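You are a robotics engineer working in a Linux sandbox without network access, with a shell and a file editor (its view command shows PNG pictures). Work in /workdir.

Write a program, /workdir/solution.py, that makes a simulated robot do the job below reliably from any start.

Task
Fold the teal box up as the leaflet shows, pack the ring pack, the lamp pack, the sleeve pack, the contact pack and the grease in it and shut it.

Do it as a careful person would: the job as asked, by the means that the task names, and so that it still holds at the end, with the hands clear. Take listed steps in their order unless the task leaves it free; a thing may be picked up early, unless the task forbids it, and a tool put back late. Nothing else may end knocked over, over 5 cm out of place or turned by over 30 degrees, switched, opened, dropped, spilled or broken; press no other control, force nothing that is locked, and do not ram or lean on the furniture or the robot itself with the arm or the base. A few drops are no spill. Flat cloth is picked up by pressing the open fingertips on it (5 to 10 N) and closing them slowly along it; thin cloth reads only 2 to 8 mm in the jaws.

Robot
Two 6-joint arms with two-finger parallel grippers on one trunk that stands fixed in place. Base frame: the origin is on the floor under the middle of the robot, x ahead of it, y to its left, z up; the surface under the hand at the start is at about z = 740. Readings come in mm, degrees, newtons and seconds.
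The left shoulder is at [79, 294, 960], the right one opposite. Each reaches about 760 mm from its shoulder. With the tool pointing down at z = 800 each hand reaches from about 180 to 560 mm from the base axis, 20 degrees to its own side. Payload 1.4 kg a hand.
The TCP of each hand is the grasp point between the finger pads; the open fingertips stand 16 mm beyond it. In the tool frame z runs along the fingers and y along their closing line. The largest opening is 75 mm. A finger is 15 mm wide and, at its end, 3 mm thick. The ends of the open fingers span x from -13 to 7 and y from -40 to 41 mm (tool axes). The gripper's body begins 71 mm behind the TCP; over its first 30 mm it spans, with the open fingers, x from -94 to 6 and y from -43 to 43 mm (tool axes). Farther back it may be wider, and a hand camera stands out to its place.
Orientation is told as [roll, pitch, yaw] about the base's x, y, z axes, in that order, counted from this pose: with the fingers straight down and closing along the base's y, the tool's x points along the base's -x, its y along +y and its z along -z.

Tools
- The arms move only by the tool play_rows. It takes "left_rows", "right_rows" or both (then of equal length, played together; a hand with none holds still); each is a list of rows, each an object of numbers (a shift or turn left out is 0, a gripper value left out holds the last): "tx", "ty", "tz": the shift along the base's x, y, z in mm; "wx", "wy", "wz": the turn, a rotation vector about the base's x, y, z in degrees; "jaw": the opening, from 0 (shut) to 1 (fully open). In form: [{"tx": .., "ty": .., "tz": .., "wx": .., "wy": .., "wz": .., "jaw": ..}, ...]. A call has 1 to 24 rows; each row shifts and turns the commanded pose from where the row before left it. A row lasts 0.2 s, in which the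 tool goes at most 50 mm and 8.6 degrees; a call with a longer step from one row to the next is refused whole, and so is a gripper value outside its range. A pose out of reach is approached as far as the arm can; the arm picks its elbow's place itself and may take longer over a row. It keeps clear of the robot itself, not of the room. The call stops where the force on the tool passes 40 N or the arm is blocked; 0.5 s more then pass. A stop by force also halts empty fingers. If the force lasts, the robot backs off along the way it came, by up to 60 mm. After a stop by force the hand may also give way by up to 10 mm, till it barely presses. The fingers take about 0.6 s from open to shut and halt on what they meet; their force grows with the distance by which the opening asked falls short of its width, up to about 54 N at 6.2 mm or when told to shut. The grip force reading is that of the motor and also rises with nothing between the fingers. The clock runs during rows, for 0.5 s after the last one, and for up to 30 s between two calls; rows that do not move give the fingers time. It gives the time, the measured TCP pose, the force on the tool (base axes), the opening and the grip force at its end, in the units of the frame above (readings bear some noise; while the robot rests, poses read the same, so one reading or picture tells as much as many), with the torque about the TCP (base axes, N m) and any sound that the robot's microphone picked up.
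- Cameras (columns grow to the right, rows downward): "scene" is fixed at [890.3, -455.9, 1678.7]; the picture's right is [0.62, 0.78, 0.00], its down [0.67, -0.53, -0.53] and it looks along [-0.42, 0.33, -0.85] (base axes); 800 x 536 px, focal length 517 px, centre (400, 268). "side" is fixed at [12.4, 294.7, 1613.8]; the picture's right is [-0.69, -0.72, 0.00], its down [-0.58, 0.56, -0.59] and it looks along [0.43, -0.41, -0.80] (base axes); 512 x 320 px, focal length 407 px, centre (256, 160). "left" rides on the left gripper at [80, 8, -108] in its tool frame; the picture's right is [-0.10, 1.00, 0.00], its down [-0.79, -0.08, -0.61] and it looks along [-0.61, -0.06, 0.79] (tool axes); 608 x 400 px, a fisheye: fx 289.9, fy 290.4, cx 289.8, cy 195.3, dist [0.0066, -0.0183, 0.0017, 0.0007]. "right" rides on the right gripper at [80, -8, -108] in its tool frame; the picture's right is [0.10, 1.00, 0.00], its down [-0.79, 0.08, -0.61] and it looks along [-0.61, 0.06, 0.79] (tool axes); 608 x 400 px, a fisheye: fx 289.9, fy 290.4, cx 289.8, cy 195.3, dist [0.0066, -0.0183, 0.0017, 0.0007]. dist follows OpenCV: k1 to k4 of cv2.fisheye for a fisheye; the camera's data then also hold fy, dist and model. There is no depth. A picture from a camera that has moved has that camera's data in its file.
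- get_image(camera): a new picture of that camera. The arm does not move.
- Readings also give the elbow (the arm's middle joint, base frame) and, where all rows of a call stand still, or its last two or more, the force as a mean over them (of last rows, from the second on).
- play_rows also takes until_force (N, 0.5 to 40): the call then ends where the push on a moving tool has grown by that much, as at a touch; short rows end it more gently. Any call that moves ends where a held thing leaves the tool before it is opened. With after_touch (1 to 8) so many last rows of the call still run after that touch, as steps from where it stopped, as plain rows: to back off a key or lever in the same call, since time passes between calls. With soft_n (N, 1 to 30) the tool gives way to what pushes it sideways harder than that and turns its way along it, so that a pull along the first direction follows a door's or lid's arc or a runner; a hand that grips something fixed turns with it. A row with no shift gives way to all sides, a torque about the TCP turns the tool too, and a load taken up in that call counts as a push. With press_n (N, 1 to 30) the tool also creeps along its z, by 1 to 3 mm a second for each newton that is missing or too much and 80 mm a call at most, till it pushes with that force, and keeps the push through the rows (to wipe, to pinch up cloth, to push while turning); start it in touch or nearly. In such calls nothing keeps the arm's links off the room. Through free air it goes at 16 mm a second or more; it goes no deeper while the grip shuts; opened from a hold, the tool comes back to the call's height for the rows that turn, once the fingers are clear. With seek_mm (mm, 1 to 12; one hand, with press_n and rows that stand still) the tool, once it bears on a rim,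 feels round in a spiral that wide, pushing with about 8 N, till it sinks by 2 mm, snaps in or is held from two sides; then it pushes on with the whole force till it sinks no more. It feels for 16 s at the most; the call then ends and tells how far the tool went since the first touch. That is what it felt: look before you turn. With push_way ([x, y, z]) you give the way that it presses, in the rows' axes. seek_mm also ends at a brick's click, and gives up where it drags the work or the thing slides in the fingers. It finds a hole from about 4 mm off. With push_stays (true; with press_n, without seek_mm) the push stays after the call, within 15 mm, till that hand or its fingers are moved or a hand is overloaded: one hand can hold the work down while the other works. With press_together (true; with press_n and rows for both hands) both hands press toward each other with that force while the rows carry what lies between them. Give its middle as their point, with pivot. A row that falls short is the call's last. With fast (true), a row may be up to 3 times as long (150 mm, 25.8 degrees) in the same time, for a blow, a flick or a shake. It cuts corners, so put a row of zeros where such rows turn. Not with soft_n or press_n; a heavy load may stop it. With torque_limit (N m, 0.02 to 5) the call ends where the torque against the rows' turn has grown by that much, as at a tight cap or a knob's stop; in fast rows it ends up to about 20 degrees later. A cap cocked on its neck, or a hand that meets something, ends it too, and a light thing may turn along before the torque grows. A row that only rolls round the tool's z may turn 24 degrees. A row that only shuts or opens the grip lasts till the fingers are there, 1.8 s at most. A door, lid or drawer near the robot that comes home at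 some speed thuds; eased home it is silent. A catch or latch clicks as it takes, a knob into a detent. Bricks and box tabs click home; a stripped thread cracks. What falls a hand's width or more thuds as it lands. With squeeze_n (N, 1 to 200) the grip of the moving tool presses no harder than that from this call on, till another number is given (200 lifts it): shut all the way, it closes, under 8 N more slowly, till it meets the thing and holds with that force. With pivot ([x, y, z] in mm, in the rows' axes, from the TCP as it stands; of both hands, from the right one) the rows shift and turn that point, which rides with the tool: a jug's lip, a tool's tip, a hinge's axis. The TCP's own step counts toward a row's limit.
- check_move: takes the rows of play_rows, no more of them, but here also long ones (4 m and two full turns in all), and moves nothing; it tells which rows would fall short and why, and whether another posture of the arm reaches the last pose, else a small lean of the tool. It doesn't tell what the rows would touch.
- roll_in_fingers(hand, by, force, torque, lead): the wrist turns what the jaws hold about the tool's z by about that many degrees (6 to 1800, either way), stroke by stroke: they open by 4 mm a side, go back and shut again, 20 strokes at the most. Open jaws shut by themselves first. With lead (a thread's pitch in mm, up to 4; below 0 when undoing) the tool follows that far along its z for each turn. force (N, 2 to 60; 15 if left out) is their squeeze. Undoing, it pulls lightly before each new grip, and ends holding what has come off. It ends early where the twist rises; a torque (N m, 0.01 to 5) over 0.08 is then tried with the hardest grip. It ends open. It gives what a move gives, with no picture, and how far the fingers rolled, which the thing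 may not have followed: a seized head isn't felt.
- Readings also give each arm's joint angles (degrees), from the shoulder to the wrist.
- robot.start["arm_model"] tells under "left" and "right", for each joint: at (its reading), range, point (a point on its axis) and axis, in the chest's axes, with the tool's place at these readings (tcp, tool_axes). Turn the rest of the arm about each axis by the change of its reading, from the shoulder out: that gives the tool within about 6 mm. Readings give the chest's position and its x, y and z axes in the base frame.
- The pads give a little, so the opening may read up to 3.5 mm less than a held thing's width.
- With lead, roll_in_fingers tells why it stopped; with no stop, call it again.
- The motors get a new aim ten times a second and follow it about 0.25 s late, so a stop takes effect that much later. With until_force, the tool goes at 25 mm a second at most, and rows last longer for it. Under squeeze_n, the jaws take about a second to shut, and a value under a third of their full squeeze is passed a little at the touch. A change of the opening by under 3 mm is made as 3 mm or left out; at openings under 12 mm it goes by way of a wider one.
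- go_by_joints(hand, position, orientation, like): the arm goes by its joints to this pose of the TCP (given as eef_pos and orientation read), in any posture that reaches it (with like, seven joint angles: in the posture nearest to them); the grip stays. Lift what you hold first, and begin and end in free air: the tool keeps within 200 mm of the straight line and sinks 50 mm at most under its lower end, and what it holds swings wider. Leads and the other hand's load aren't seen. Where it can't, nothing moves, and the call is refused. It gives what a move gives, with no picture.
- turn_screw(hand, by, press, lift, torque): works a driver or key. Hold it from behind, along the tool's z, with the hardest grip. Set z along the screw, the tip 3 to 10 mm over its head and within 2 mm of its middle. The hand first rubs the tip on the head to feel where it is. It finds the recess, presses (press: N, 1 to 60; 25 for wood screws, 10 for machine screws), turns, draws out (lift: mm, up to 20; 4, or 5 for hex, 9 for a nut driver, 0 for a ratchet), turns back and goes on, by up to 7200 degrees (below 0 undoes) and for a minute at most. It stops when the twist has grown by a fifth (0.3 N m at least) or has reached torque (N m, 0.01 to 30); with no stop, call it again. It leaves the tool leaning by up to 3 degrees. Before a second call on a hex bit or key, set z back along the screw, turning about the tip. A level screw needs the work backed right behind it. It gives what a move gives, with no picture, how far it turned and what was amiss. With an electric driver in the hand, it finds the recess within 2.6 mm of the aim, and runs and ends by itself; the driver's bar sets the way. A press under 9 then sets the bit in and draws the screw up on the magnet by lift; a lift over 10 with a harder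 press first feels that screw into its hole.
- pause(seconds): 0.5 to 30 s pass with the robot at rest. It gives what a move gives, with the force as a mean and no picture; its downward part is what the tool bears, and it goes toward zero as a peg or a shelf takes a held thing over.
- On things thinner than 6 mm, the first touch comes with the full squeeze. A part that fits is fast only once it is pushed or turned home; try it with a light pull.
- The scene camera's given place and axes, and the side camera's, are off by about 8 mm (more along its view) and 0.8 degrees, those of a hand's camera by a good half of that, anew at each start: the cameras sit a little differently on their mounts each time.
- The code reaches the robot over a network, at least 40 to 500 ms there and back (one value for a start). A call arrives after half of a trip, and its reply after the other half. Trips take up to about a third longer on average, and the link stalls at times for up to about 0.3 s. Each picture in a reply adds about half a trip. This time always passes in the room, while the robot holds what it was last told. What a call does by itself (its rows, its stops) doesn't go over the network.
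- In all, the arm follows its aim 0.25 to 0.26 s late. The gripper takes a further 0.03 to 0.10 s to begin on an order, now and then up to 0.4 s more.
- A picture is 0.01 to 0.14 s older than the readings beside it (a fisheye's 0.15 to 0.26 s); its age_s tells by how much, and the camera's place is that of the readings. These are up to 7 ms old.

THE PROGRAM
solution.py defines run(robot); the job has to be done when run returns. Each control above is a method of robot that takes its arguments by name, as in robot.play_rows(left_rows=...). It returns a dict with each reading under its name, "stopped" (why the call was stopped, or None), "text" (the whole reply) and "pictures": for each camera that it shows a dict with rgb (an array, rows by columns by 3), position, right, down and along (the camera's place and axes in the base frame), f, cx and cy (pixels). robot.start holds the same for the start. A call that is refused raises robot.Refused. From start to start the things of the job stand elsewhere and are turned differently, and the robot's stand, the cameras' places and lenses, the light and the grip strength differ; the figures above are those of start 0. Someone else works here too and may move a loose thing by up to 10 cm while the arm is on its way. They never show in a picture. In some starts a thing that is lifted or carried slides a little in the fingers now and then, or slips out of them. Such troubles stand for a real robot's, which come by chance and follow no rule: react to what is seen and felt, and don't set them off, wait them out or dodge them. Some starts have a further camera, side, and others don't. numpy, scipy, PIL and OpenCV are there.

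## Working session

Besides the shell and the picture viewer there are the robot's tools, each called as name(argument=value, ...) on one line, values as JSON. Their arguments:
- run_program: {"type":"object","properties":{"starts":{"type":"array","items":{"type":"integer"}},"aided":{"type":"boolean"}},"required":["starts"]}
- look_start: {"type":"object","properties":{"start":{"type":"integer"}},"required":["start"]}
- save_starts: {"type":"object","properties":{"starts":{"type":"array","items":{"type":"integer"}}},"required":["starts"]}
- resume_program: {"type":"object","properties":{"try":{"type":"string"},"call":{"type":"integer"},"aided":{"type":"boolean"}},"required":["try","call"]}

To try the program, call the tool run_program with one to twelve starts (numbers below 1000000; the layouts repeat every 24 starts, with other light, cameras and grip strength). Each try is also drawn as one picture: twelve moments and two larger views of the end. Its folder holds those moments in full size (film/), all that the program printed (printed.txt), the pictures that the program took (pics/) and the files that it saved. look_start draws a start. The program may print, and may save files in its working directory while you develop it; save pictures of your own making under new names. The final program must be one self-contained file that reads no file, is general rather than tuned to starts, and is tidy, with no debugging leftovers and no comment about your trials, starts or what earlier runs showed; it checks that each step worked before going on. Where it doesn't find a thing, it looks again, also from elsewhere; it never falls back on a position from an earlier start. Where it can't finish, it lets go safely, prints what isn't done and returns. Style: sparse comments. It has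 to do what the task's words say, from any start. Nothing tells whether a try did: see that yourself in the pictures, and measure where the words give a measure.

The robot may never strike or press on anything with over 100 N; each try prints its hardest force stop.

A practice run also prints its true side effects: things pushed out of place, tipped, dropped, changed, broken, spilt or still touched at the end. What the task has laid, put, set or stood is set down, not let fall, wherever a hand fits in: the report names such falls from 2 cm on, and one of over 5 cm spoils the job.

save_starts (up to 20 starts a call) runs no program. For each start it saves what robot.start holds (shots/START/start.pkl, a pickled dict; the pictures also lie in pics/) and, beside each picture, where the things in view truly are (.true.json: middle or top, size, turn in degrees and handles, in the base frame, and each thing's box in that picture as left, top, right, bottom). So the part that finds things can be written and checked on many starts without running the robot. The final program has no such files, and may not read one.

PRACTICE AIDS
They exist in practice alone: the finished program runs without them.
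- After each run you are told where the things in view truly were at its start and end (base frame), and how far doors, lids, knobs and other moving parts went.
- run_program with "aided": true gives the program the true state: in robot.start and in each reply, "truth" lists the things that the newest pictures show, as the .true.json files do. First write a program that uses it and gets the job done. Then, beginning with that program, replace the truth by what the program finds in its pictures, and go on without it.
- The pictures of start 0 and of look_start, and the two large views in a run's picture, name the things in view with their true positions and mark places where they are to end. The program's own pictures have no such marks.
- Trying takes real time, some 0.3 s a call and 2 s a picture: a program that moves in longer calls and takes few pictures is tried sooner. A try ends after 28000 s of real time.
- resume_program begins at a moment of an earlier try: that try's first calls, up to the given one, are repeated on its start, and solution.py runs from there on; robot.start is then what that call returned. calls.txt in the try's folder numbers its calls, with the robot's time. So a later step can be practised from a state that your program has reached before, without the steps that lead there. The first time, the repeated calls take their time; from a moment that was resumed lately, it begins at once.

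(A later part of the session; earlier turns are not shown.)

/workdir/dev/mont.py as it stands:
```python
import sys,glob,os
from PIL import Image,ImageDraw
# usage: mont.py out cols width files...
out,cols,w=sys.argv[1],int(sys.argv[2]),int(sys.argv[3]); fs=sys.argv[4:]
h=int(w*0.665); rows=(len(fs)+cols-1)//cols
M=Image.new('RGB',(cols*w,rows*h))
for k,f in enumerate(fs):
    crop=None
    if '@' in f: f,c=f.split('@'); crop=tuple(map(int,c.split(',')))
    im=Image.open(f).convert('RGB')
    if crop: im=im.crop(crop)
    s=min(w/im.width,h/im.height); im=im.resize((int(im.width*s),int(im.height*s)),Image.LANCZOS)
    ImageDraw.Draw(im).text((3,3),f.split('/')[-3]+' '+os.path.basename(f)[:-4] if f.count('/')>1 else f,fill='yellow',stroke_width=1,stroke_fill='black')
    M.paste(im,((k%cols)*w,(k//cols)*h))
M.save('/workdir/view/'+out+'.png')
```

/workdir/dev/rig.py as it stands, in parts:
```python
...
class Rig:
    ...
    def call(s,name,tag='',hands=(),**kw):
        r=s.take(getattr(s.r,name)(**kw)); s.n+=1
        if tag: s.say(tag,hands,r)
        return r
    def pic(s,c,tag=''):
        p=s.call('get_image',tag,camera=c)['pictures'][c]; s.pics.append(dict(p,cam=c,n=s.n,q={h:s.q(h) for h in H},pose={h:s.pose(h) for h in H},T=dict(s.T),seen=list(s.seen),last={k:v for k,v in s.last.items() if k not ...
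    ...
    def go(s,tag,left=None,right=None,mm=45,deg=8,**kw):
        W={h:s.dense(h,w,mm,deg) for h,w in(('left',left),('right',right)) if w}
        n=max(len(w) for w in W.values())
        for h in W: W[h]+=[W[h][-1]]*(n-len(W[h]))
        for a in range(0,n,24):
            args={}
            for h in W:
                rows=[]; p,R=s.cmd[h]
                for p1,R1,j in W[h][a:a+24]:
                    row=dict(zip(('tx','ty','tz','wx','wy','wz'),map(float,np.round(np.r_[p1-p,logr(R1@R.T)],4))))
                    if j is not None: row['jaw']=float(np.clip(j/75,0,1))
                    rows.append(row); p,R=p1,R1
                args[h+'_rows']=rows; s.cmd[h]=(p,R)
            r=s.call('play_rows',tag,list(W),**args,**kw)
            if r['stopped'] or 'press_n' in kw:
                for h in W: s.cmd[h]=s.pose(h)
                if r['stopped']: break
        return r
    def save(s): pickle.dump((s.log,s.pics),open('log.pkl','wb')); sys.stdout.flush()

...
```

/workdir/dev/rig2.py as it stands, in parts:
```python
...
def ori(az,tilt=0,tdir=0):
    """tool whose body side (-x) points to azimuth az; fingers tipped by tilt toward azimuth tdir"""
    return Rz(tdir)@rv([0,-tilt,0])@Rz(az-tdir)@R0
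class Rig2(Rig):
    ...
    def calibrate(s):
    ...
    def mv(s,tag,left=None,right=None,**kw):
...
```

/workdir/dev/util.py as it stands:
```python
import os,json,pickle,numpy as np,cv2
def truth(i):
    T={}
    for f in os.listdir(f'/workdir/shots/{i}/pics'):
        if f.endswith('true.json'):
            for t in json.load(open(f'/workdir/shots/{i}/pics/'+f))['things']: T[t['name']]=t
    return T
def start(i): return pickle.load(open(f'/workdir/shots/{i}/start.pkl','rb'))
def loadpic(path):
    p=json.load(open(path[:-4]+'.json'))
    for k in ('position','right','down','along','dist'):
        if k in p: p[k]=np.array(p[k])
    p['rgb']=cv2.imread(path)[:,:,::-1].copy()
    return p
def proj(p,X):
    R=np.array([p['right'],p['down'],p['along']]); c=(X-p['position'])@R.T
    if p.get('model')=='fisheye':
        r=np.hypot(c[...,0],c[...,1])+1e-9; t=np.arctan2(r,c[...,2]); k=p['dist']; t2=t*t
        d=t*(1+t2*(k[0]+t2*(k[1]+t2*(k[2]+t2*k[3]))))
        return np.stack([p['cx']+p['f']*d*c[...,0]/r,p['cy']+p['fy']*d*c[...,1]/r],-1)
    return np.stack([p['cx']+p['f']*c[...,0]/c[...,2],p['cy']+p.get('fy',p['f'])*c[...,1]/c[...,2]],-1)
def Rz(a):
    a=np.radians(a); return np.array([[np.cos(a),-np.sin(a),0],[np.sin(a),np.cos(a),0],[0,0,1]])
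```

run_program(starts=[8,56,80,104,32], aided=true)

```text
start 8: the program ran to its end; ended at 28 s after 24 calls; force stops 0; side effects: none; picture: runs/006_start8/film.png
truly, at the start (base frame, mm): teal box middle [505.0, 21.0, 741.0], turned 161.0 degrees; ring pack middle [612.0, 309.0, 750.0], turned -54.0 degrees; teal box inside top [505.0, 19.0, 743.0], turned 161.0 degrees; lamp pack middle [536.0, 373.0, 751.0], turned -38.0 degrees; sleeve pack middle [393.0, 244.0, 750.0], turned -137.0 degrees; contact pack middle [462.0, 310.0, 749.0], turned 155.0 degrees; grease middle [301.0, 219.0, 750.0], turned -89.0 degrees; teal box right back ear middle [347.0, -43.0, 741.0], turned to 0.0 degrees (shut 90.0, open 0.0); teal box right side middle [384.0, 63.0, 741.0], turned to 0.0 degrees (shut 90.0, open 0.0); teal box right lid wing middle [320.0, -152.0, 741.0], turned to 0.0 degrees (shut 90.0, open 0.0); teal box right front ear middle [422.0, 169.0, 741.0], turned to -0.0 degrees (shut 90.0, open 0.0); teal box back wall middle [468.0, -86.0, 741.0], turned to -0.0 degrees (shut 90.0, open 0.0); green patch lead middle [287.0, 473.0, 743.0]; green patch plug middle [405.0, 439.0, 745.0], turned -78.0 degrees; teal box lid middle [432.0, -188.0, 741.0], turned to 0.0 degrees (shut 90.0, open 0.0); teal box front wall middle [543.0, 128.0, 741.0], turned to -0.0 degrees (shut 90.0, open 0.0)
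truly, at the end (base frame, mm): teal box middle [505.0, 21.0, 741.0], turned 161.0 degrees; ring pack middle [612.0, 309.0, 750.0], turned -54.0 degrees; teal box inside top [505.0, 19.0, 743.0], turned 161.0 degrees; lamp pack middle [536.0, 373.0, 751.0], turned -38.0 degrees; sleeve pack middle [393.0, 244.0, 750.0], turned -137.0 degrees; contact pack middle [462.0, 310.0, 749.0], turned 155.0 degrees; grease middle [301.0, 219.0, 750.0], turned -89.0 degrees; teal box right side middle [384.0, 63.0, 741.0], turned to 0.0 degrees (shut 90.0, open 0.0); teal box right back ear middle [347.0, -43.0, 741.0], turned to 0.0 degrees (shut 90.0, open 0.0); teal box front wall middle [543.0, 128.0, 741.0], turned to -0.0 degrees (shut 90.0, open 0.0); teal box wall top middle [552.0, 156.0, 741.0], turned to -0.0 degrees (shut 90.0, open 0.0); teal box inner wall middle [562.0, 184.0, 741.0], turned to -0.0 degrees (shut 90.0, open 0.0); teal box right front ear middle [422.0, 169.0, 741.0], turned to -0.0 degrees (shut 90.0, open 0.0); teal box left side middle [626.0, -21.0, 741.0], turned to 0.0 degrees (shut 90.0, open 0.0); teal box left front ear middle [663.0, 85.0, 741.0], turned to -0.0 degrees (shut 90.0, open 0.0); teal box back wall middle [468.0, -86.0, 741.0], turned to -0.0 degrees (shut 90.0, open 0.0)
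truly, parts that move: teal box right back ear turns from 90 (shut) to 0 (open) degrees: 0 at the start, 0 to 0 on the way, 0 at the end; teal box right side turns from 90 (shut) to 0 (open) degrees: 0 at the start, 0 to 0 on the way, 0 at the end; teal box right lid wing turns from 90 (shut) to 0 (open) degrees: 0 at the start, 0 to 0 on the way, 0 at the end; teal box right front ear turns from 90 (shut) to 0 (open) degrees: -0 at the start, -0 to -0 on the way, -0 at the end; teal box back wall turns from 90 (shut) to 0 (open) degrees: -0 at the start, -0 to -0 on the way, -0 at the end; teal box lid turns from 90 (shut) to 0 (open) degrees: 0 at the start, 0 to 0 on the way, 0 at the end; teal box front wall turns from 90 (shut) to 0 (open) degrees: -0 at the start, -0 to -0 on the way, -0 at the end; teal box lid flap turns from 90 (shut) to 0 (open) degrees: 0 at the start, 0 to 0 on the way, 0 at the end

start 56: the program ran to its end; ended at 26 s after 24 calls; force stops 0; side effects: none; picture: runs/006_start56/film.png
truly, at the start (base frame, mm): teal box middle [505.0, 21.0, 741.0], turned 161.0 degrees; ring pack middle [612.0, 309.0, 750.0], turned -54.0 degrees; teal box inside top [505.0, 19.0, 743.0], turned 161.0 degrees; lamp pack middle [536.0, 373.0, 751.0], turned -38.0 degrees; sleeve pack middle [393.0, 244.0, 750.0], turned -137.0 degrees; contact pack middle [462.0, 310.0, 749.0], turned 155.0 degrees; grease middle [301.0, 219.0, 750.0], turned -89.0 degrees; teal box right back ear middle [347.0, -43.0, 741.0], turned to 0.0 degrees (shut 90.0, open 0.0); teal box right side middle [384.0, 63.0, 741.0], turned to 0.0 degrees (shut 90.0, open 0.0); teal box right lid wing middle [320.0, -152.0, 741.0], turned to 0.0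 degrees (shut 90.0, open 0.0); teal box right front ear middle [422.0, 169.0, 741.0], turned to -0.0 degrees (shut 90.0, open 0.0); green patch lead middle [287.0, 473.0, 743.0]; green patch plug middle [405.0, 439.0, 745.0], turned -78.0 degrees; teal box back wall middle [468.0, -86.0, 741.0], turned to -0.0 degrees (shut 90.0, open 0.0); teal box lid middle [432.0, -188.0, 741.0], turned to 0.0 degrees (shut 90.0, open 0.0); teal box front wall middle [543.0, 128.0, 741.0], turned to -0.0 degrees (shut 90.0, open 0.0)
truly, at the end (base frame, mm): teal box middle [512.0, 19.0, 742.0], turned 161.0 degrees; ring pack middle [612.0, 309.0, 750.0], turned -54.0 degrees; teal box inside top [511.0, 17.0, 743.0], turned 161.0 degrees; lamp pack middle [536.0, 373.0, 751.0], turned -38.0 degrees; sleeve pack middle [393.0, 244.0, 750.0], turned -137.0 degrees; contact pack middle [462.0, 310.0, 749.0], turned 155.0 degrees; grease middle [301.0, 219.0, 750.0], turned -89.0 degrees; teal box right back ear middle [354.0, -46.0, 741.0], turned to 0.0 degrees (shut 90.0, open 0.0); teal box front wall middle [548.0, 126.0, 742.0], turned to 0.0 degrees (shut 90.0, open 0.0); teal box right side middle [390.0, 61.0, 741.0], turned to -0.0 degrees (shut 90.0, open 0.0); teal box wall top middle [558.0, 155.0, 742.0], turned to -0.0 degrees (shut 90.0, open 0.0); teal box back wall middle [475.0, -88.0, 742.0], turned to 0.0 degrees (shut 90.0, open 0.0); teal box right lid wing middle [328.0, -155.0, 742.0], turned to 0.0 degrees (shut 90.0, open 0.0); teal box inner wall middle [567.0, 182.0, 742.0], turned to -0.0 degrees (shut 90.0, open 0.0); teal box left side middle [633.0, -22.0, 741.0], turned to -0.0 degrees (shut 90.0, open 0.0); teal box left front ear middle [669.0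, 84.0, 742.0], turned to 0.0 degrees (shut 90.0, open 0.0)
truly, parts that move: teal box right back ear turns from 90 (shut) to 0 (open) degrees: 0 at the start, 0 to 0 on the way, 0 at the end; teal box right side turns from 90 (shut) to 0 (open) degrees: 0 at the start, 0 to 0 on the way, -0 at the end; teal box right lid wing turns from 90 (shut) to 0 (open) degrees: 0 at the start, 0 to 0 on the way, 0 at the end; teal box right front ear turns from 90 (shut) to 0 (open) degrees: -0 at the start, -0 to -0 on the way, -0 at the end; teal box back wall turns from 90 (shut) to 0 (open) degrees: -0 at the start, -0 to -0 on the way, 0 at the end; teal box lid turns from 90 (shut) to 0 (open) degrees: 0 at the start, 0 to 0 on the way, 0 at the end; teal box front wall turns from 90 (shut) to 0 (open) degrees: -0 at the start, -0 to -0 on the way, 0 at the end; teal box wall top turns from 90 (shut) to 0 (open) degrees: -0 at the start, -0 to -0 on the way, -0 at the end

start 80: the program ran to its end; ended at 31 s after 24 calls; force stops 0; side effects: none; picture: runs/006_start80/film.png
truly, at the start (base frame, mm): teal box middle [505.0, 21.0, 741.0], turned 161.0 degrees; ring pack middle [612.0, 309.0, 750.0], turned -54.0 degrees; teal box inside top [505.0, 19.0, 743.0], turned 161.0 degrees; lamp pack middle [536.0, 373.0, 751.0], turned -38.0 degrees; sleeve pack middle [393.0, 244.0, 750.0], turned -137.0 degrees; contact pack middle [462.0, 310.0, 749.0], turned 155.0 degrees; grease middle [301.0, 219.0, 750.0], turned -89.0 degrees; teal box right back ear middle [347.0, -43.0, 741.0], turned to 0.0 degrees (shut 90.0, open 0.0); teal box right side middle [384.0, 63.0, 741.0], turned to 0.0 degrees (shut 90.0, open 0.0); teal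 box right lid wing middle [320.0, -152.0, 741.0], turned to 0.0 degrees (shut 90.0, open 0.0); teal box back wall middle [468.0, -86.0, 741.0], turned to -0.0 degrees (shut 90.0, open 0.0); teal box right front ear middle [422.0, 169.0, 741.0], turned to -0.0 degrees (shut 90.0, open 0.0); teal box lid middle [432.0, -188.0, 741.0], turned to 0.0 degrees (shut 90.0, open 0.0); green patch lead middle [287.0, 473.0, 743.0]; green patch plug middle [405.0, 439.0, 745.0], turned -78.0 degrees; teal box front wall middle [543.0, 128.0, 741.0], turned to -0.0 degrees (shut 90.0, open 0.0)
truly, at the end (base frame, mm): teal box middle [515.0, 18.0, 742.0], turned 161.0 degrees; ring pack middle [612.0, 309.0, 750.0], turned -54.0 degrees; teal box inside top [514.0, 17.0, 743.0], turned 161.0 degrees; lamp pack middle [536.0, 373.0, 751.0], turned -38.0 degrees; sleeve pack middle [393.0, 244.0, 750.0], turned -137.0 degrees; contact pack middle [462.0, 310.0, 749.0], turned 155.0 degrees; grease middle [301.0, 219.0, 750.0], turned -89.0 degrees; teal box right back ear middle [358.0, -47.0, 741.0], turned to -0.0 degrees (shut 90.0, open 0.0); teal box right side middle [394.0, 60.0, 741.0], turned to -0.0 degrees (shut 90.0, open 0.0); teal box front wall middle [551.0, 126.0, 742.0], turned to 0.0 degrees (shut 90.0, open 0.0); teal box wall top middle [561.0, 154.0, 742.0], turned to -0.0 degrees (shut 90.0, open 0.0); teal box right lid wing middle [331.0, -157.0, 742.0], turned to 0.0 degrees (shut 90.0, open 0.0); teal box back wall middle [479.0, -89.0, 742.0], turned to -0.0 degrees (shut 90.0, open 0.0); teal box inner wall middle [571.0, 182.0, 742.0], turned to -0.0 degrees (shut 90.0, open 0.0); teal box left front ear middle [672.0, 84.0, 742.0], turned to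 0.0 degrees (shut 90.0, open 0.0); teal box left side middle [636.0, -23.0, 741.0], turned to -0.0 degrees (shut 90.0, open 0.0)
truly, parts that move: teal box right back ear turns from 90 (shut) to 0 (open) degrees: 0 at the start, 0 to 0 on the way, -0 at the end; teal box right side turns from 90 (shut) to 0 (open) degrees: 0 at the start, 0 to 0 on the way, -0 at the end; teal box right lid wing turns from 90 (shut) to 0 (open) degrees: 0 at the start, 0 to 0 on the way, 0 at the end; teal box back wall turns from 90 (shut) to 0 (open) degrees: -0 at the start, -0 to -0 on the way, -0 at the end; teal box right front ear turns from 90 (shut) to 0 (open) degrees: -0 at the start, -0 to -0 on the way, -0 at the end; teal box lid turns from 90 (shut) to 0 (open) degrees: 0 at the start, 0 to 0 on the way, 0 at the end; teal box front wall turns from 90 (shut) to 0 (open) degrees: -0 at the start, -0 to -0 on the way, 0 at the end; teal box wall top turns from 90 (shut) to 0 (open) degrees: -0 at the start, -0 to -0 on the way, -0 at the end

start 104: the program ran to its end; ended at 34 s after 24 calls; force stops 0; side effects: kitbox is still touched; picture: runs/006_start104/film.png
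truly, at the start (base frame, mm): teal box middle [505.0, 21.0, 741.0], turned 161.0 degrees; ring pack middle [612.0, 309.0, 750.0], turned -54.0 degrees; teal box inside top [505.0, 19.0, 743.0], turned 161.0 degrees; lamp pack middle [536.0, 373.0, 751.0], turned -38.0 degrees; sleeve pack middle [393.0, 244.0, 750.0], turned -137.0 degrees; contact pack middle [462.0, 310.0, 749.0], turned 155.0 degrees; grease middle [301.0, 219.0, 750.0], turned -89.0 degrees; teal box right back ear middle [347.0, -43.0, 741.0], turned to 0.0 degrees (shut 90.0, open 0.0); teal box right side middle [384.0, 63.0, 741.0], turned to 0.0 degrees (shut 90.0, open 0.0); teal box right lid wing middle [320.0, -152.0, 741.0], turned to 0.0 degrees (shut 90.0, open 0.0); green patch plug middle [405.0, 439.0, 745.0], turned -78.0 degrees; teal box right front ear middle [422.0, 169.0, 741.0], turned to -0.0 degrees (shut 90.0, open 0.0); teal box back wall middle [468.0, -86.0, 741.0], turned to -0.0 degrees (shut 90.0, open 0.0); green patch lead middle [287.0, 473.0, 743.0]; teal box lid middle [432.0, -188.0, 741.0], turned to 0.0 degrees (shut 90.0, open 0.0); green patch plug middle [382.0, 551.0, 745.0], turned -78.0 degrees
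truly, at the end (base frame, mm): teal box middle [507.0, 20.0, 741.0], turned 161.0 degrees; ring pack middle [612.0, 309.0, 750.0], turned -54.0 degrees; teal box inside top [507.0, 19.0, 743.0], turned 161.0 degrees; lamp pack middle [536.0, 373.0, 751.0], turned -38.0 degrees; sleeve pack middle [393.0, 244.0, 750.0], turned -137.0 degrees; contact pack middle [462.0, 310.0, 749.0], turned 155.0 degrees; grease middle [301.0, 219.0, 750.0], turned -89.0 degrees; teal box right back ear middle [350.0, -44.0, 741.0], turned to -0.0 degrees (shut 90.0, open 0.0); teal box front wall middle [544.0, 127.0, 742.0], turned to 0.0 degrees (shut 90.0, open 0.0); teal box wall top middle [554.0, 156.0, 742.0], turned to -0.0 degrees (shut 90.0, open 0.0); teal box right lid wing middle [323.0, -154.0, 742.0], turned to 0.0 degrees (shut 90.0, open 0.0); teal box left side middle [628.0, -21.0, 742.0], turned to 0.0 degrees (shut 90.0, open 0.0); teal box left front ear middle [665.0, 85.0, 742.0], turned to 0.0 degrees (shut 90.0, open 0.0); teal box back wall middle [470.0, -87.0, 741.0], turned to -0.0 degrees (shut 90.0, open 0.0); teal box inner wall middle [563.0, 183.0, 742.0], turned to -0.0 degrees (shut 90.0, open 0.0); teal box right side middle [386.0, 62.0, 741.0], turned to -0.0 degrees (shut 90.0, open 0.0)
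truly, parts that move: teal box right back ear turns from 90 (shut) to 0 (open) degrees: 0 at the start, 0 to 0 on the way, -0 at the end; teal box right side turns from 90 (shut) to 0 (open) degrees: 0 at the start, 0 to 0 on the way, -0 at the end; teal box right lid wing turns from 90 (shut) to 0 (open) degrees: 0 at the start, 0 to 0 on the way, 0 at the end; teal box right front ear turns from 90 (shut) to 0 (open) degrees: -0 at the start, -0 to -0 on the way, -0 at the end; teal box back wall turns from 90 (shut) to 0 (open) degrees: -0 at the start, -0 to -0 on the way, -0 at the end; teal box lid turns from 90 (shut) to 0 (open) degrees: 0 at the start, 0 to 0 on the way, 0 at the end; teal box front wall turns from 90 (shut) to 0 (open) degrees: -0 at the start, -0 to -0 on the way, 0 at the end; teal box lid flap turns from 90 (shut) to 0 (open) degrees: 0 at the start, 0 to 0 on the way, 0 at the end

start 32: the program ran to its end; ended at 37 s after 33 calls; force stops 0; side effects: none; picture: runs/006_start32/film.png
truly, at the start (base frame, mm): teal box middle [505.0, 21.0, 741.0], turned 161.0 degrees; ring pack middle [612.0, 309.0, 750.0], turned -54.0 degrees; teal box inside top [505.0, 19.0, 743.0], turned 161.0 degrees; lamp pack middle [536.0, 373.0, 751.0], turned -38.0 degrees; sleeve pack middle [393.0, 244.0, 750.0], turned -137.0 degrees; contact pack middle [462.0, 310.0, 749.0], turned 155.0 degrees; grease middle [301.0, 219.0, 750.0], turned -89.0 degrees; teal box right back ear middle [347.0, -43.0, 741.0], turned to 0.0 degrees (shut 90.0, open 0.0); teal box right side middle [384.0, 63.0, 741.0], turned to 0.0 degrees (shut 90.0, open 0.0); teal box right lid wing middle [320.0, -152.0, 741.0], turned to 0.0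 degrees (shut 90.0, open 0.0); teal box back wall middle [468.0, -86.0, 741.0], turned to -0.0 degrees (shut 90.0, open 0.0); teal box right front ear middle [422.0, 169.0, 741.0], turned to -0.0 degrees (shut 90.0, open 0.0); teal box lid middle [432.0, -188.0, 741.0], turned to 0.0 degrees (shut 90.0, open 0.0); green patch lead middle [287.0, 473.0, 743.0]; green patch plug middle [405.0, 439.0, 745.0], turned -78.0 degrees; teal box front wall middle [543.0, 128.0, 741.0], turned to -0.0 degrees (shut 90.0, open 0.0)
truly, at the end (base frame, mm): teal box middle [505.0, 21.0, 741.0], turned 161.0 degrees; ring pack middle [612.0, 309.0, 750.0], turned -54.0 degrees; teal box inside top [505.0, 19.0, 743.0], turned 161.0 degrees; lamp pack middle [536.0, 373.0, 751.0], turned -38.0 degrees; sleeve pack middle [393.0, 244.0, 750.0], turned -137.0 degrees; contact pack middle [462.0, 310.0, 749.0], turned 155.0 degrees; grease middle [301.0, 219.0, 750.0], turned -89.0 degrees; teal box back wall middle [468.0, -86.0, 741.0], turned to -0.0 degrees (shut 90.0, open 0.0); teal box right back ear middle [347.0, -43.0, 741.0], turned to 0.0 degrees (shut 90.0, open 0.0); teal box lid middle [432.0, -188.0, 741.0], turned to 0.0 degrees (shut 90.0, open 0.0); teal box right side middle [384.0, 63.0, 741.0], turned to 0.0 degrees (shut 90.0, open 0.0); teal box right front ear middle [422.0, 169.0, 741.0], turned to -0.0 degrees (shut 90.0, open 0.0); teal box right lid wing middle [320.0, -152.0, 741.0], turned to 0.0 degrees (shut 90.0, open 0.0); teal box left back ear middle [589.0, -128.0, 741.0], turned to 0.0 degrees (shut 90.0, open 0.0); teal box left side middle [626.0, -21.0, 741.0], turned to 0.0 degrees (shut 90.0, open 0.0); teal box left lid wing middle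 [542.0, -230.0, 741.0], turned to 0.0 degrees (shut 90.0, open 0.0)
truly, parts that move: teal box right back ear turns from 90 (shut) to 0 (open) degrees: 0 at the start, 0 to 0 on the way, 0 at the end; teal box right side turns from 90 (shut) to 0 (open) degrees: 0 at the start, 0 to 0 on the way, 0 at the end; teal box right lid wing turns from 90 (shut) to 0 (open) degrees: 0 at the start, 0 to 0 on the way, 0 at the end; teal box back wall turns from 90 (shut) to 0 (open) degrees: -0 at the start, -0 to -0 on the way, -0 at the end; teal box right front ear turns from 90 (shut) to 0 (open) degrees: -0 at the start, -0 to -0 on the way, -0 at the end; teal box lid turns from 90 (shut) to 0 (open) degrees: 0 at the start, 0 to 0 on the way, 0 at the end; teal box front wall turns from 90 (shut) to 0 (open) degrees: -0 at the start, -0 to -0 on the way, -0 at the end; teal box wall top turns from 90 (shut) to 0 (open) degrees: -0 at the start, -0 to -0 on the way, -0 at the end
```

```bash
cd /workdir; for s in 8 56 80 104; do echo == $s; cat runs/006_start$s/out.txt; done; python3 dev/mont.py a 4 500 $(ls runs/006_start32/pics/0*_left.png | tail -10) $(ls runs/006_start32/pics/0*_scene.png | tail -2)
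```

```text
== 8
cal left [-0.1 -0.2 -0.3 -4.   1.3 -0.1  0.3 -0.2  0.9 -2.6 -0.  -2.1  0.2  0.1 -0. ] 0.3413779912967777
cal right [ 0.3 -0.4 -0.7  4.  -1.1 -4.3  2.1 -1.5 -1.2 -1.9  2.9  3.3  0.1 -0.1 -0.2] 0.5244889523337346
low [0. 0. 0.]
#10 over t=13   r[172.1  38.6  72.2] d[ 0.1 -1.5  2.2] F[-2 -4 -1] o0 | [0 0 1] 0 t0 
#12 hold t=17  ['left hand out of reach, approached as far as the arm can: row 1 (row 1: the arm would meet the other arm; short by 13.0 mm and 0.0 degrees)'] l[ 49.4 -43.1  72.2] d[79.3  6.9 84.3] F[11  3  5] o0 | [0 0 1] 0 t0 
#13 down t=19  ['the right forearm leant on something, up to 4 N'] r[169.8  22.5   7.3] d[ -2.3 -17.6  14.3] F[1 0 2] o0 | [0 0 1] 0 t0 
#15 in t=20  ['right hand out of reach, approached as far as the arm can: row 2 (row 2: the arm would meet the other arm; short by 3.0 mm and 0.0 degrees)'] r[169.4  23.4   6.7] d[  6.4 -16.7  11.7] F[2 2 2] o0 | [0 0 1] 0 t0 
#16 in t=21  ['right hand out of reach, approached as far as the arm can: row 1 (row 1: the arm would meet the other arm; short by 3.0 mm and 0.0 degrees)'] r[169.3  23.4   6.6] d[ 12.3 -16.7  11.6] F[3 1 2] o0 | [0 0 1] 0 t0 
#17 in t=22  ['right hand out of reach, approached as far as the arm can: row 1 (row 1: the arm would meet the other arm; short by 3.0 mm and 0.0 degrees)'] r[169.3  23.4   6.6] d[ 18.3 -16.7  11.6] F[2 2 2] o0 | [0 0 1] 0 t0 
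#18 in t=22  ['right hand out of reach, approached as far as the arm can: row 1 (row 1: the arm would meet the other arm; short by 3.0 mm and 0.0 degrees)'] r[169.3  23.5   6.6] d[ 24.2 -16.6  11.6] F[2 2 2] o0 | [0 0 1] 0 t0 
#20 rise t=24   r[169.4  23.8   7. ] d[ 24.3 -16.3   7.1] F[1 0 1] o0 | [0 0 1] 0 t0 
#21 rise t=25   r[170.1  26.    8.3] d[ 25.1 -14.1   3.3] F[ 2 -2  0] o0 | [0 0 1] 0 t0 
#22 rise t=26   r[170.6  29.4  10.3] d[ 25.5 -10.7   0.3] F[ 1 -2  1] o0 | [0 0 1] 0 t0 
#23 rise t=27   r[171.8  33.7  13.2] d[26.8 -6.5 -2.8] F[-2 -8 -2] o0 | [0 0 1] 0 t0 
== 56
cal left [-0.   0.4 -0.7 -4.3  1.3  0.1  1.6 -1.7  0.2 -0.7 -1.   0.2  0.2 -0.4  0. ] 0.4406508541782111
cal right [ 0.1 -0.7 -0.5  4.2 -1.1 -4.   1.5 -1.6  1.3 -1.4 -1.8 -2.4  0.1 -0.1 -0. ] 0.5132624358085163
low [ 14.1   0.  -14.1]
#10 over t=12  ['right hand out of reach, approached as far as the arm can: row 8 (row 8: the arm would meet the other arm; short by 12.0 mm and 7.0 degrees)'] r[132.  103.8  89.9] d[-25.9  63.7   5.7] F[-2 -6 -1] o40 | [0 0 1] 0 t0 
#12 hold t=15  ['left hand out of reach, approached as far as the arm can: row 2 (row 2: the arm would meet the other arm; short by 6.0 mm and 0.0 degrees)'] l[-31.7 -51.   44.2] d[-1.8 -1.  56.3] F[-3  0  0] o0 | [0 0 1] 0 t0 
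#13 down t=17   r[131.2 101.3  17.3] d[-26.6  61.2  10.2] F[1 4 4] o40 | [0 0 2] 0 t0 
#15 in t=19   r[123.9 104.   18.3] d[-25.   63.9   9.1] F[0 2 1] o40 | [0 0 2] 0 t0 
#16 in t=20   r[119.  103.2  17.8] d[-23.9  63.1   8.7] F[0 2 2] o40 | [-2  0  2] 0 t0 
#17 in t=21   r[113.7 103.9  17.8] d[-23.1  63.8   8.7] F[2 2 1] o40 | [-4  0  2] 0 t0 
#18 in t=22   r[106.8 104.2  17.9] d[-24.   64.1   8.8] F[1 1 1] o40 | [-7  0  2] 0 t0 
#20 rise t=23   r[105.7 103.   18.9] d[-25.2  62.9   4.8] F[1 4 0] o40 | [-7  0  2] 0 t0 
#21 rise t=24   r[106.3 103.8  20. ] d[-24.6  63.7   0.9] F[ 1  2 -1] o40 | [-7  0  2] 0 t0 
#22 rise t=25   r[106.5 104.2  23.4] d[-24.4  64.1  -0.7] F[ 0 -1 -1] o40 | [-7  0  2] 0 t0 
#23 rise t=26   r[106.1 104.   29.2] d[-24.7  63.9  -0.9] F[-1 -5 -3] o40 | [-7  0  2] 0 t0 
== 80
cal left [-0.   0.1 -0.4 -4.6  1.6  0.6  0.4 -0.5  0.8  3.4  1.9 -1.6 -0.1 -0.  -0.1] 0.3764436610407529
cal right [ 0.1 -0.7 -0.5  4.  -0.9 -3.9  0.7 -1.4  0.7  3.4 -1.9  0.4  0.3  0.1 -0. ] 0.4830540637653101
low [ 0.  0. -0.]
#10 over t=14  ['right hand out of reach, approached as far as the arm can: row 8 (row 8: the arm would meet the other arm; short by 9.0 mm and 4.0 degrees)'] r[147.5  88.9  79.8] d[-24.5  48.8   9.8] F[1 3 0] o0 | [0 0 1] 0 t0 
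#12 hold t=18  ['left hand out of reach, approached as far as the arm can: row 1 (row 1: the arm would meet the other arm; short by 11.0 mm and 0.0 degrees)'] l[-28.8 -53.6  61.2] d[ 1.1 -3.6 73.3] F[-5  0  0] o0 | [0 0 1] 0 t0 
#13 down t=20   r[146.8  87.4   7.3] d[-25.2  47.3  14.4] F[1 7 4] o0 | [0 0 2] 0 t0 
#15 in t=22   r[141.2  87.9   7.6] d[-21.8  47.8  12.6] F[1 3 1] o0 | [-3  0  2] 0 t0 
#16 in t=23   r[135.   89.2   7.6] d[-22.   49.1  12.6] F[ 1 -3  1] o0 | [-5  0  2] 0 t0 
#17 in t=24   r[129.1  89.9   7.4] d[-21.9  49.8  12.4] F[1 2 2] o0 | [-7  0  1] 0 t0 
#18 in t=25   r[123.   89.    7.3] d[-22.1  48.9  12.4] F[2 2 2] o0 | [-10   0   2] 0 t0 
#20 rise t=27   r[121.2  89.5   8.1] d[-23.9  49.4   8.2] F[0 0 0] o0 | [-10   0   2] 0 t0 
#21 rise t=28   r[120.7  90.3   8.7] d[-24.3  50.2   3.8] F[ 0 -1 -1] o0 | [-10   0   2] 0 t0 
#22 rise t=29   r[121.2  89.1  14.3] d[-23.8  49.    4.3] F[ 0 -3 -1] o0 | [-10   0   2] 0 t0 
#23 rise t=30   r[120.5  89.1  19.8] d[-24.5  49.    3.9] F[-1 -1  0] o0 | [-10   0   2] 0 t0 
== 104
cal left [-0.2  0.1 -0.3 -4.5  1.1 -0.6 -0.3  0.8  2.7  5.5  2.1 -5.   0.1 -0.2 -0. ] 0.4734380632925403
cal right [ 0.1 -0.6 -0.7  4.5 -1.1 -3.9  1.4 -0.9  0.4  1.  -0.5  1.7 -0.3  0.2 -0.1] 0.5264938234476376
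low [ 5.3  0.  -8.5]
#10 over t=15  ['right hand out of reach, approached as far as the arm can: row 7 (row 7: the arm would meet the other arm; short by 10.0 mm and 6.0 degrees)'] r[129.4 123.2  84.9] d[-37.3  83.2   6.3] F[0 2 0] o20 | [0 0 1] 0 t0 
#12 hold t=20   l[-31.5 -51.3  -0.1] d[-1.6 -1.3 12. ] F[-2 -1  4] o0 | [0 0 1] 0 t0 
#13 down t=22   r[129.6 119.8  12.7] d[-37.1  79.7  11.2] F[1 4 2] o20 | [0 0 1] 0 t0 
#15 in t=24   r[121.8 122.3  13.2] d[-35.9  82.2   9.7] F[1 3 1] o20 | [0 0 1] 0 t0 
#16 in t=25   r[115.4 123.2  13.4] d[-36.3  83.1  10. ] F[ 0  2 -1] o20 | [-1  0  1] 0 t0 
#17 in t=27   r[111. 122.  13.] d[-34.7  81.9   9.6] F[1 1 1] o20 | [-1  0  1] 0 t0 
#18 in t=28   r[106.2 122.1  12.4] d[-33.5  82.    8.9] F[2 8 2] o20 | [-2  0  1] 0 t0 
#20 rise t=30   r[105.6 121.5  13.6] d[-34.1  81.4   5.1] F[1 1 0] o20 | [-2  0  1] 0 t0 
#21 rise t=31   r[103.9 122.5  15.7] d[-35.8  82.4   2.2] F[ 1 -1 -2] o20 | [-2  0  1] 0 t0 
#22 rise t=32   r[104.9 122.7  20.6] d[-34.8  82.6   2.2] F[ 0  1 -1] o20 | [-2  0  1] 0 t0 
#23 rise t=34   r[104.  122.3  26.1] d[-35.7  82.2   1.6] F[ 0  1 -1] o20 | [-2  0  1] 0 t0 
```

View /workdir/view/a.png

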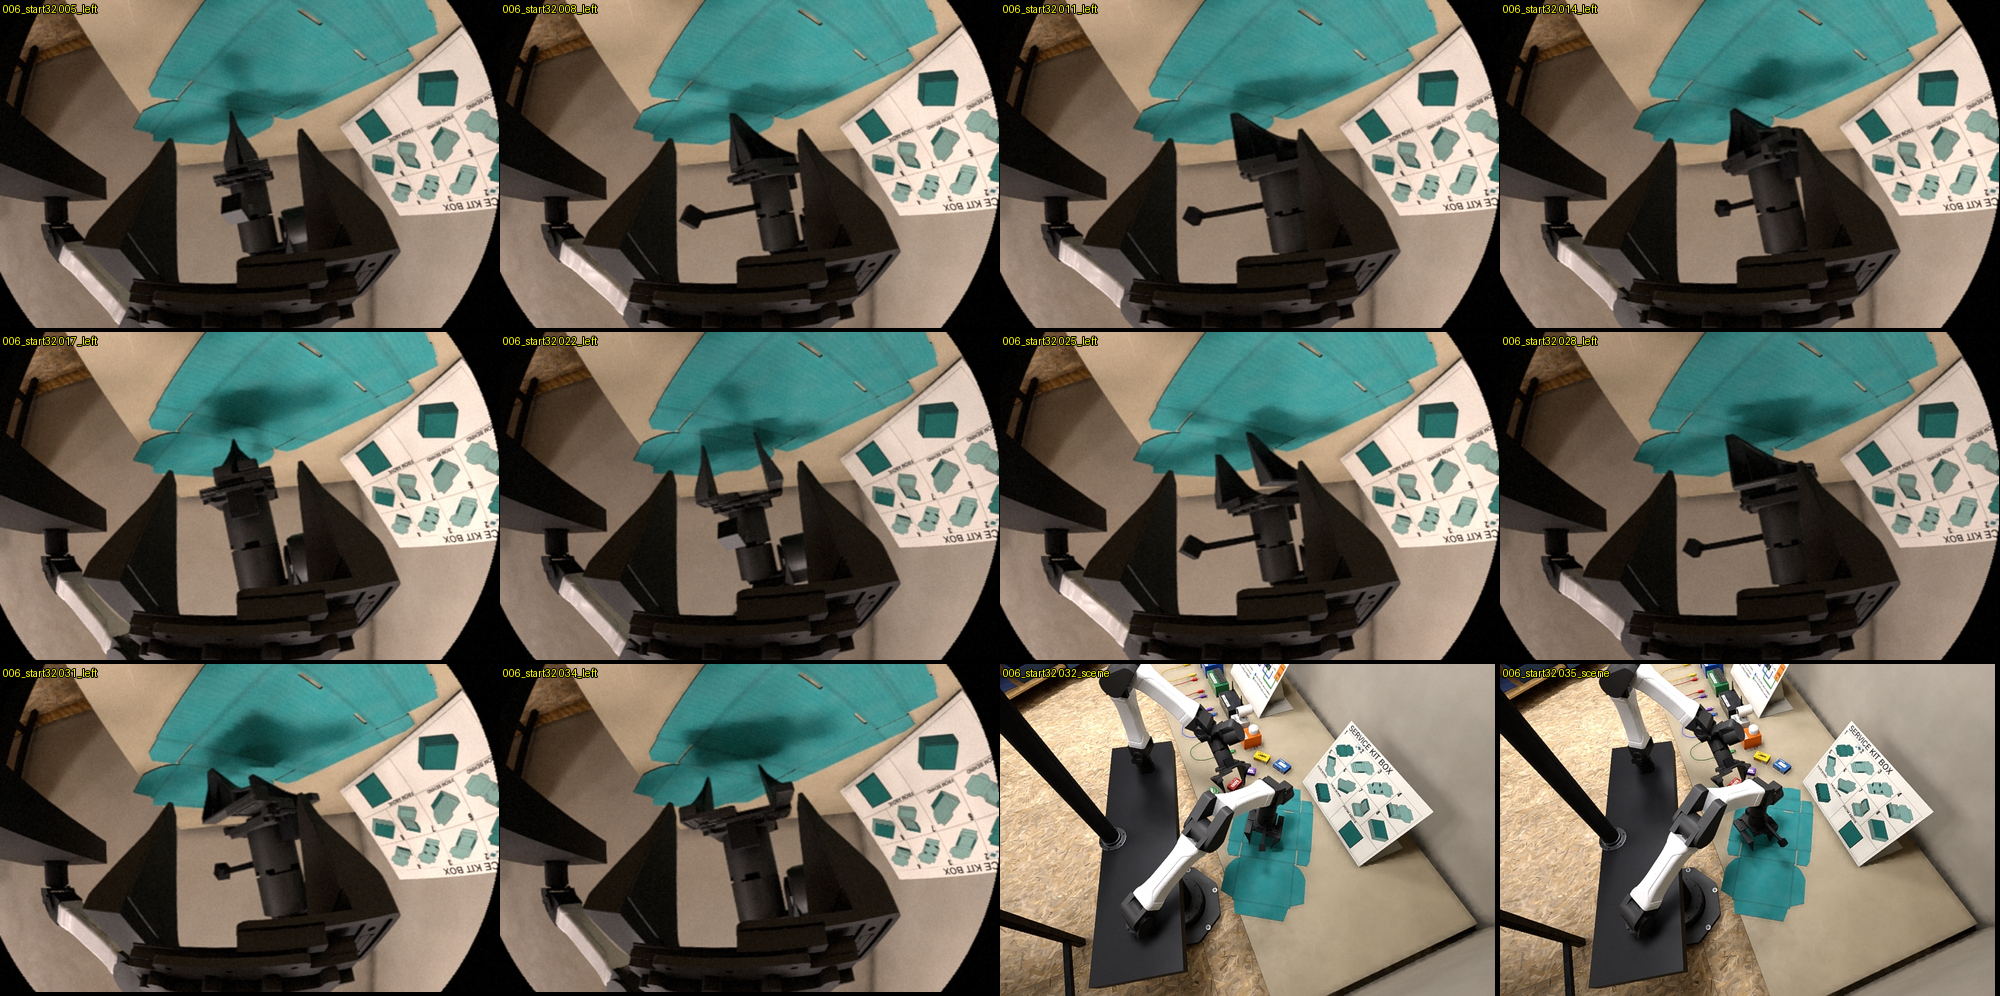

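```bash
cd /workdir/dev; sed -i "s/if r\['stopped'\] or 'press_n' in kw:/if r['stopped'] or 'press_n' in kw or 'out of reach' in r['text']:/" rig.py
cat > /workdir/solution.py <<'E'
import sys; sys.path.insert(0,'/workdir/dev')
from rig2 import *
def hold(g,p=(0,230)):
    R=ori(190,10,190)
    g.mv('',right=[((*p,60),R,0)]); g.mv('hold',right=[((*p,10),),((*p,-17),)],mm=15)
Y=-30
def arc(a,r=53,t=1.5): a=np.radians(a); return np.array([101.5+r*np.cos(a)+t*np.sin(a),Y,1.5+r*np.sin(a)-t*np.cos(a)])
def lift(g,tilt,jaw):
    R=ori(90,tilt,180)
    low=R@[0,1,0]; low=low*(1 if low[0]>0 else -1)*(jaw/2)
    M=lambda tag,*P,**k: g.mv(tag,left=[(np.array(p,float)-low,R,jaw) for p in P],**k)
    hold(g); M('over',(172,Y,70)); M('down',(172,Y,10),(172,Y,-7),mm=15); g.pic('left')
    for x in (160,152,145): M('in',(x,Y,-5),mm=4)
    g.pic('left')
    for z in (2,9,18): M('rise',(144,Y,z),mm=4)
    g.pic('left')
    if g.T['teal box right side']['now']<3: return
    R=ori(90,20,180); low=0; jaw=0
    for a in (45,90,120):
        M(f'fold{a}',*[arc(b,45,3) for b in range(max(30,a-45),a+1,15)],mm=10); g.pic('left')
        M('back',*[arc(b,45,3) for b in range(a,a-46,-15)],mm=10)
        g.call('pause','pause',seconds=2)
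def single(g):
    g.mv('',right=[((0,300,150),ori(190),0)])
    def P(xin,z,a,w): 
        R=ori(90,a,0); u=np.array([np.cos(np.radians(a)),0,np.sin(np.radians(a))]); return (np.array([xin,Y,z])+u*w/2,R,w)
    g.mv('over',left=[P(95,60,0,72)]); g.mv('down',left=[P(95,10,-2,72),P(95,-12,-2,72)],mm=15); g.pic('left')
    g.mv('close',left=[P(95,-12,-2,w) for w in (68,64,60,56,56,56)],squeeze_n=6); g.pic('left')
    for a in (5,12,22,35): g.mv(f'roll{a}',left=[P(95,-12,a,55-a/8)],deg=3)
    g.pic('left'); g.mv('open',left=[P(95,-12,35,72)]*4); g.call('pause','pause',seconds=2)
def run(robot):
    g=Rig2(robot)
    try:
        g.calibrate()
        if g.no==80: return single(g)
        lift(g,*{8:(0,0),56:(45,30)}[g.no])
    finally: g.save()
E
```

```text
(no output)
```

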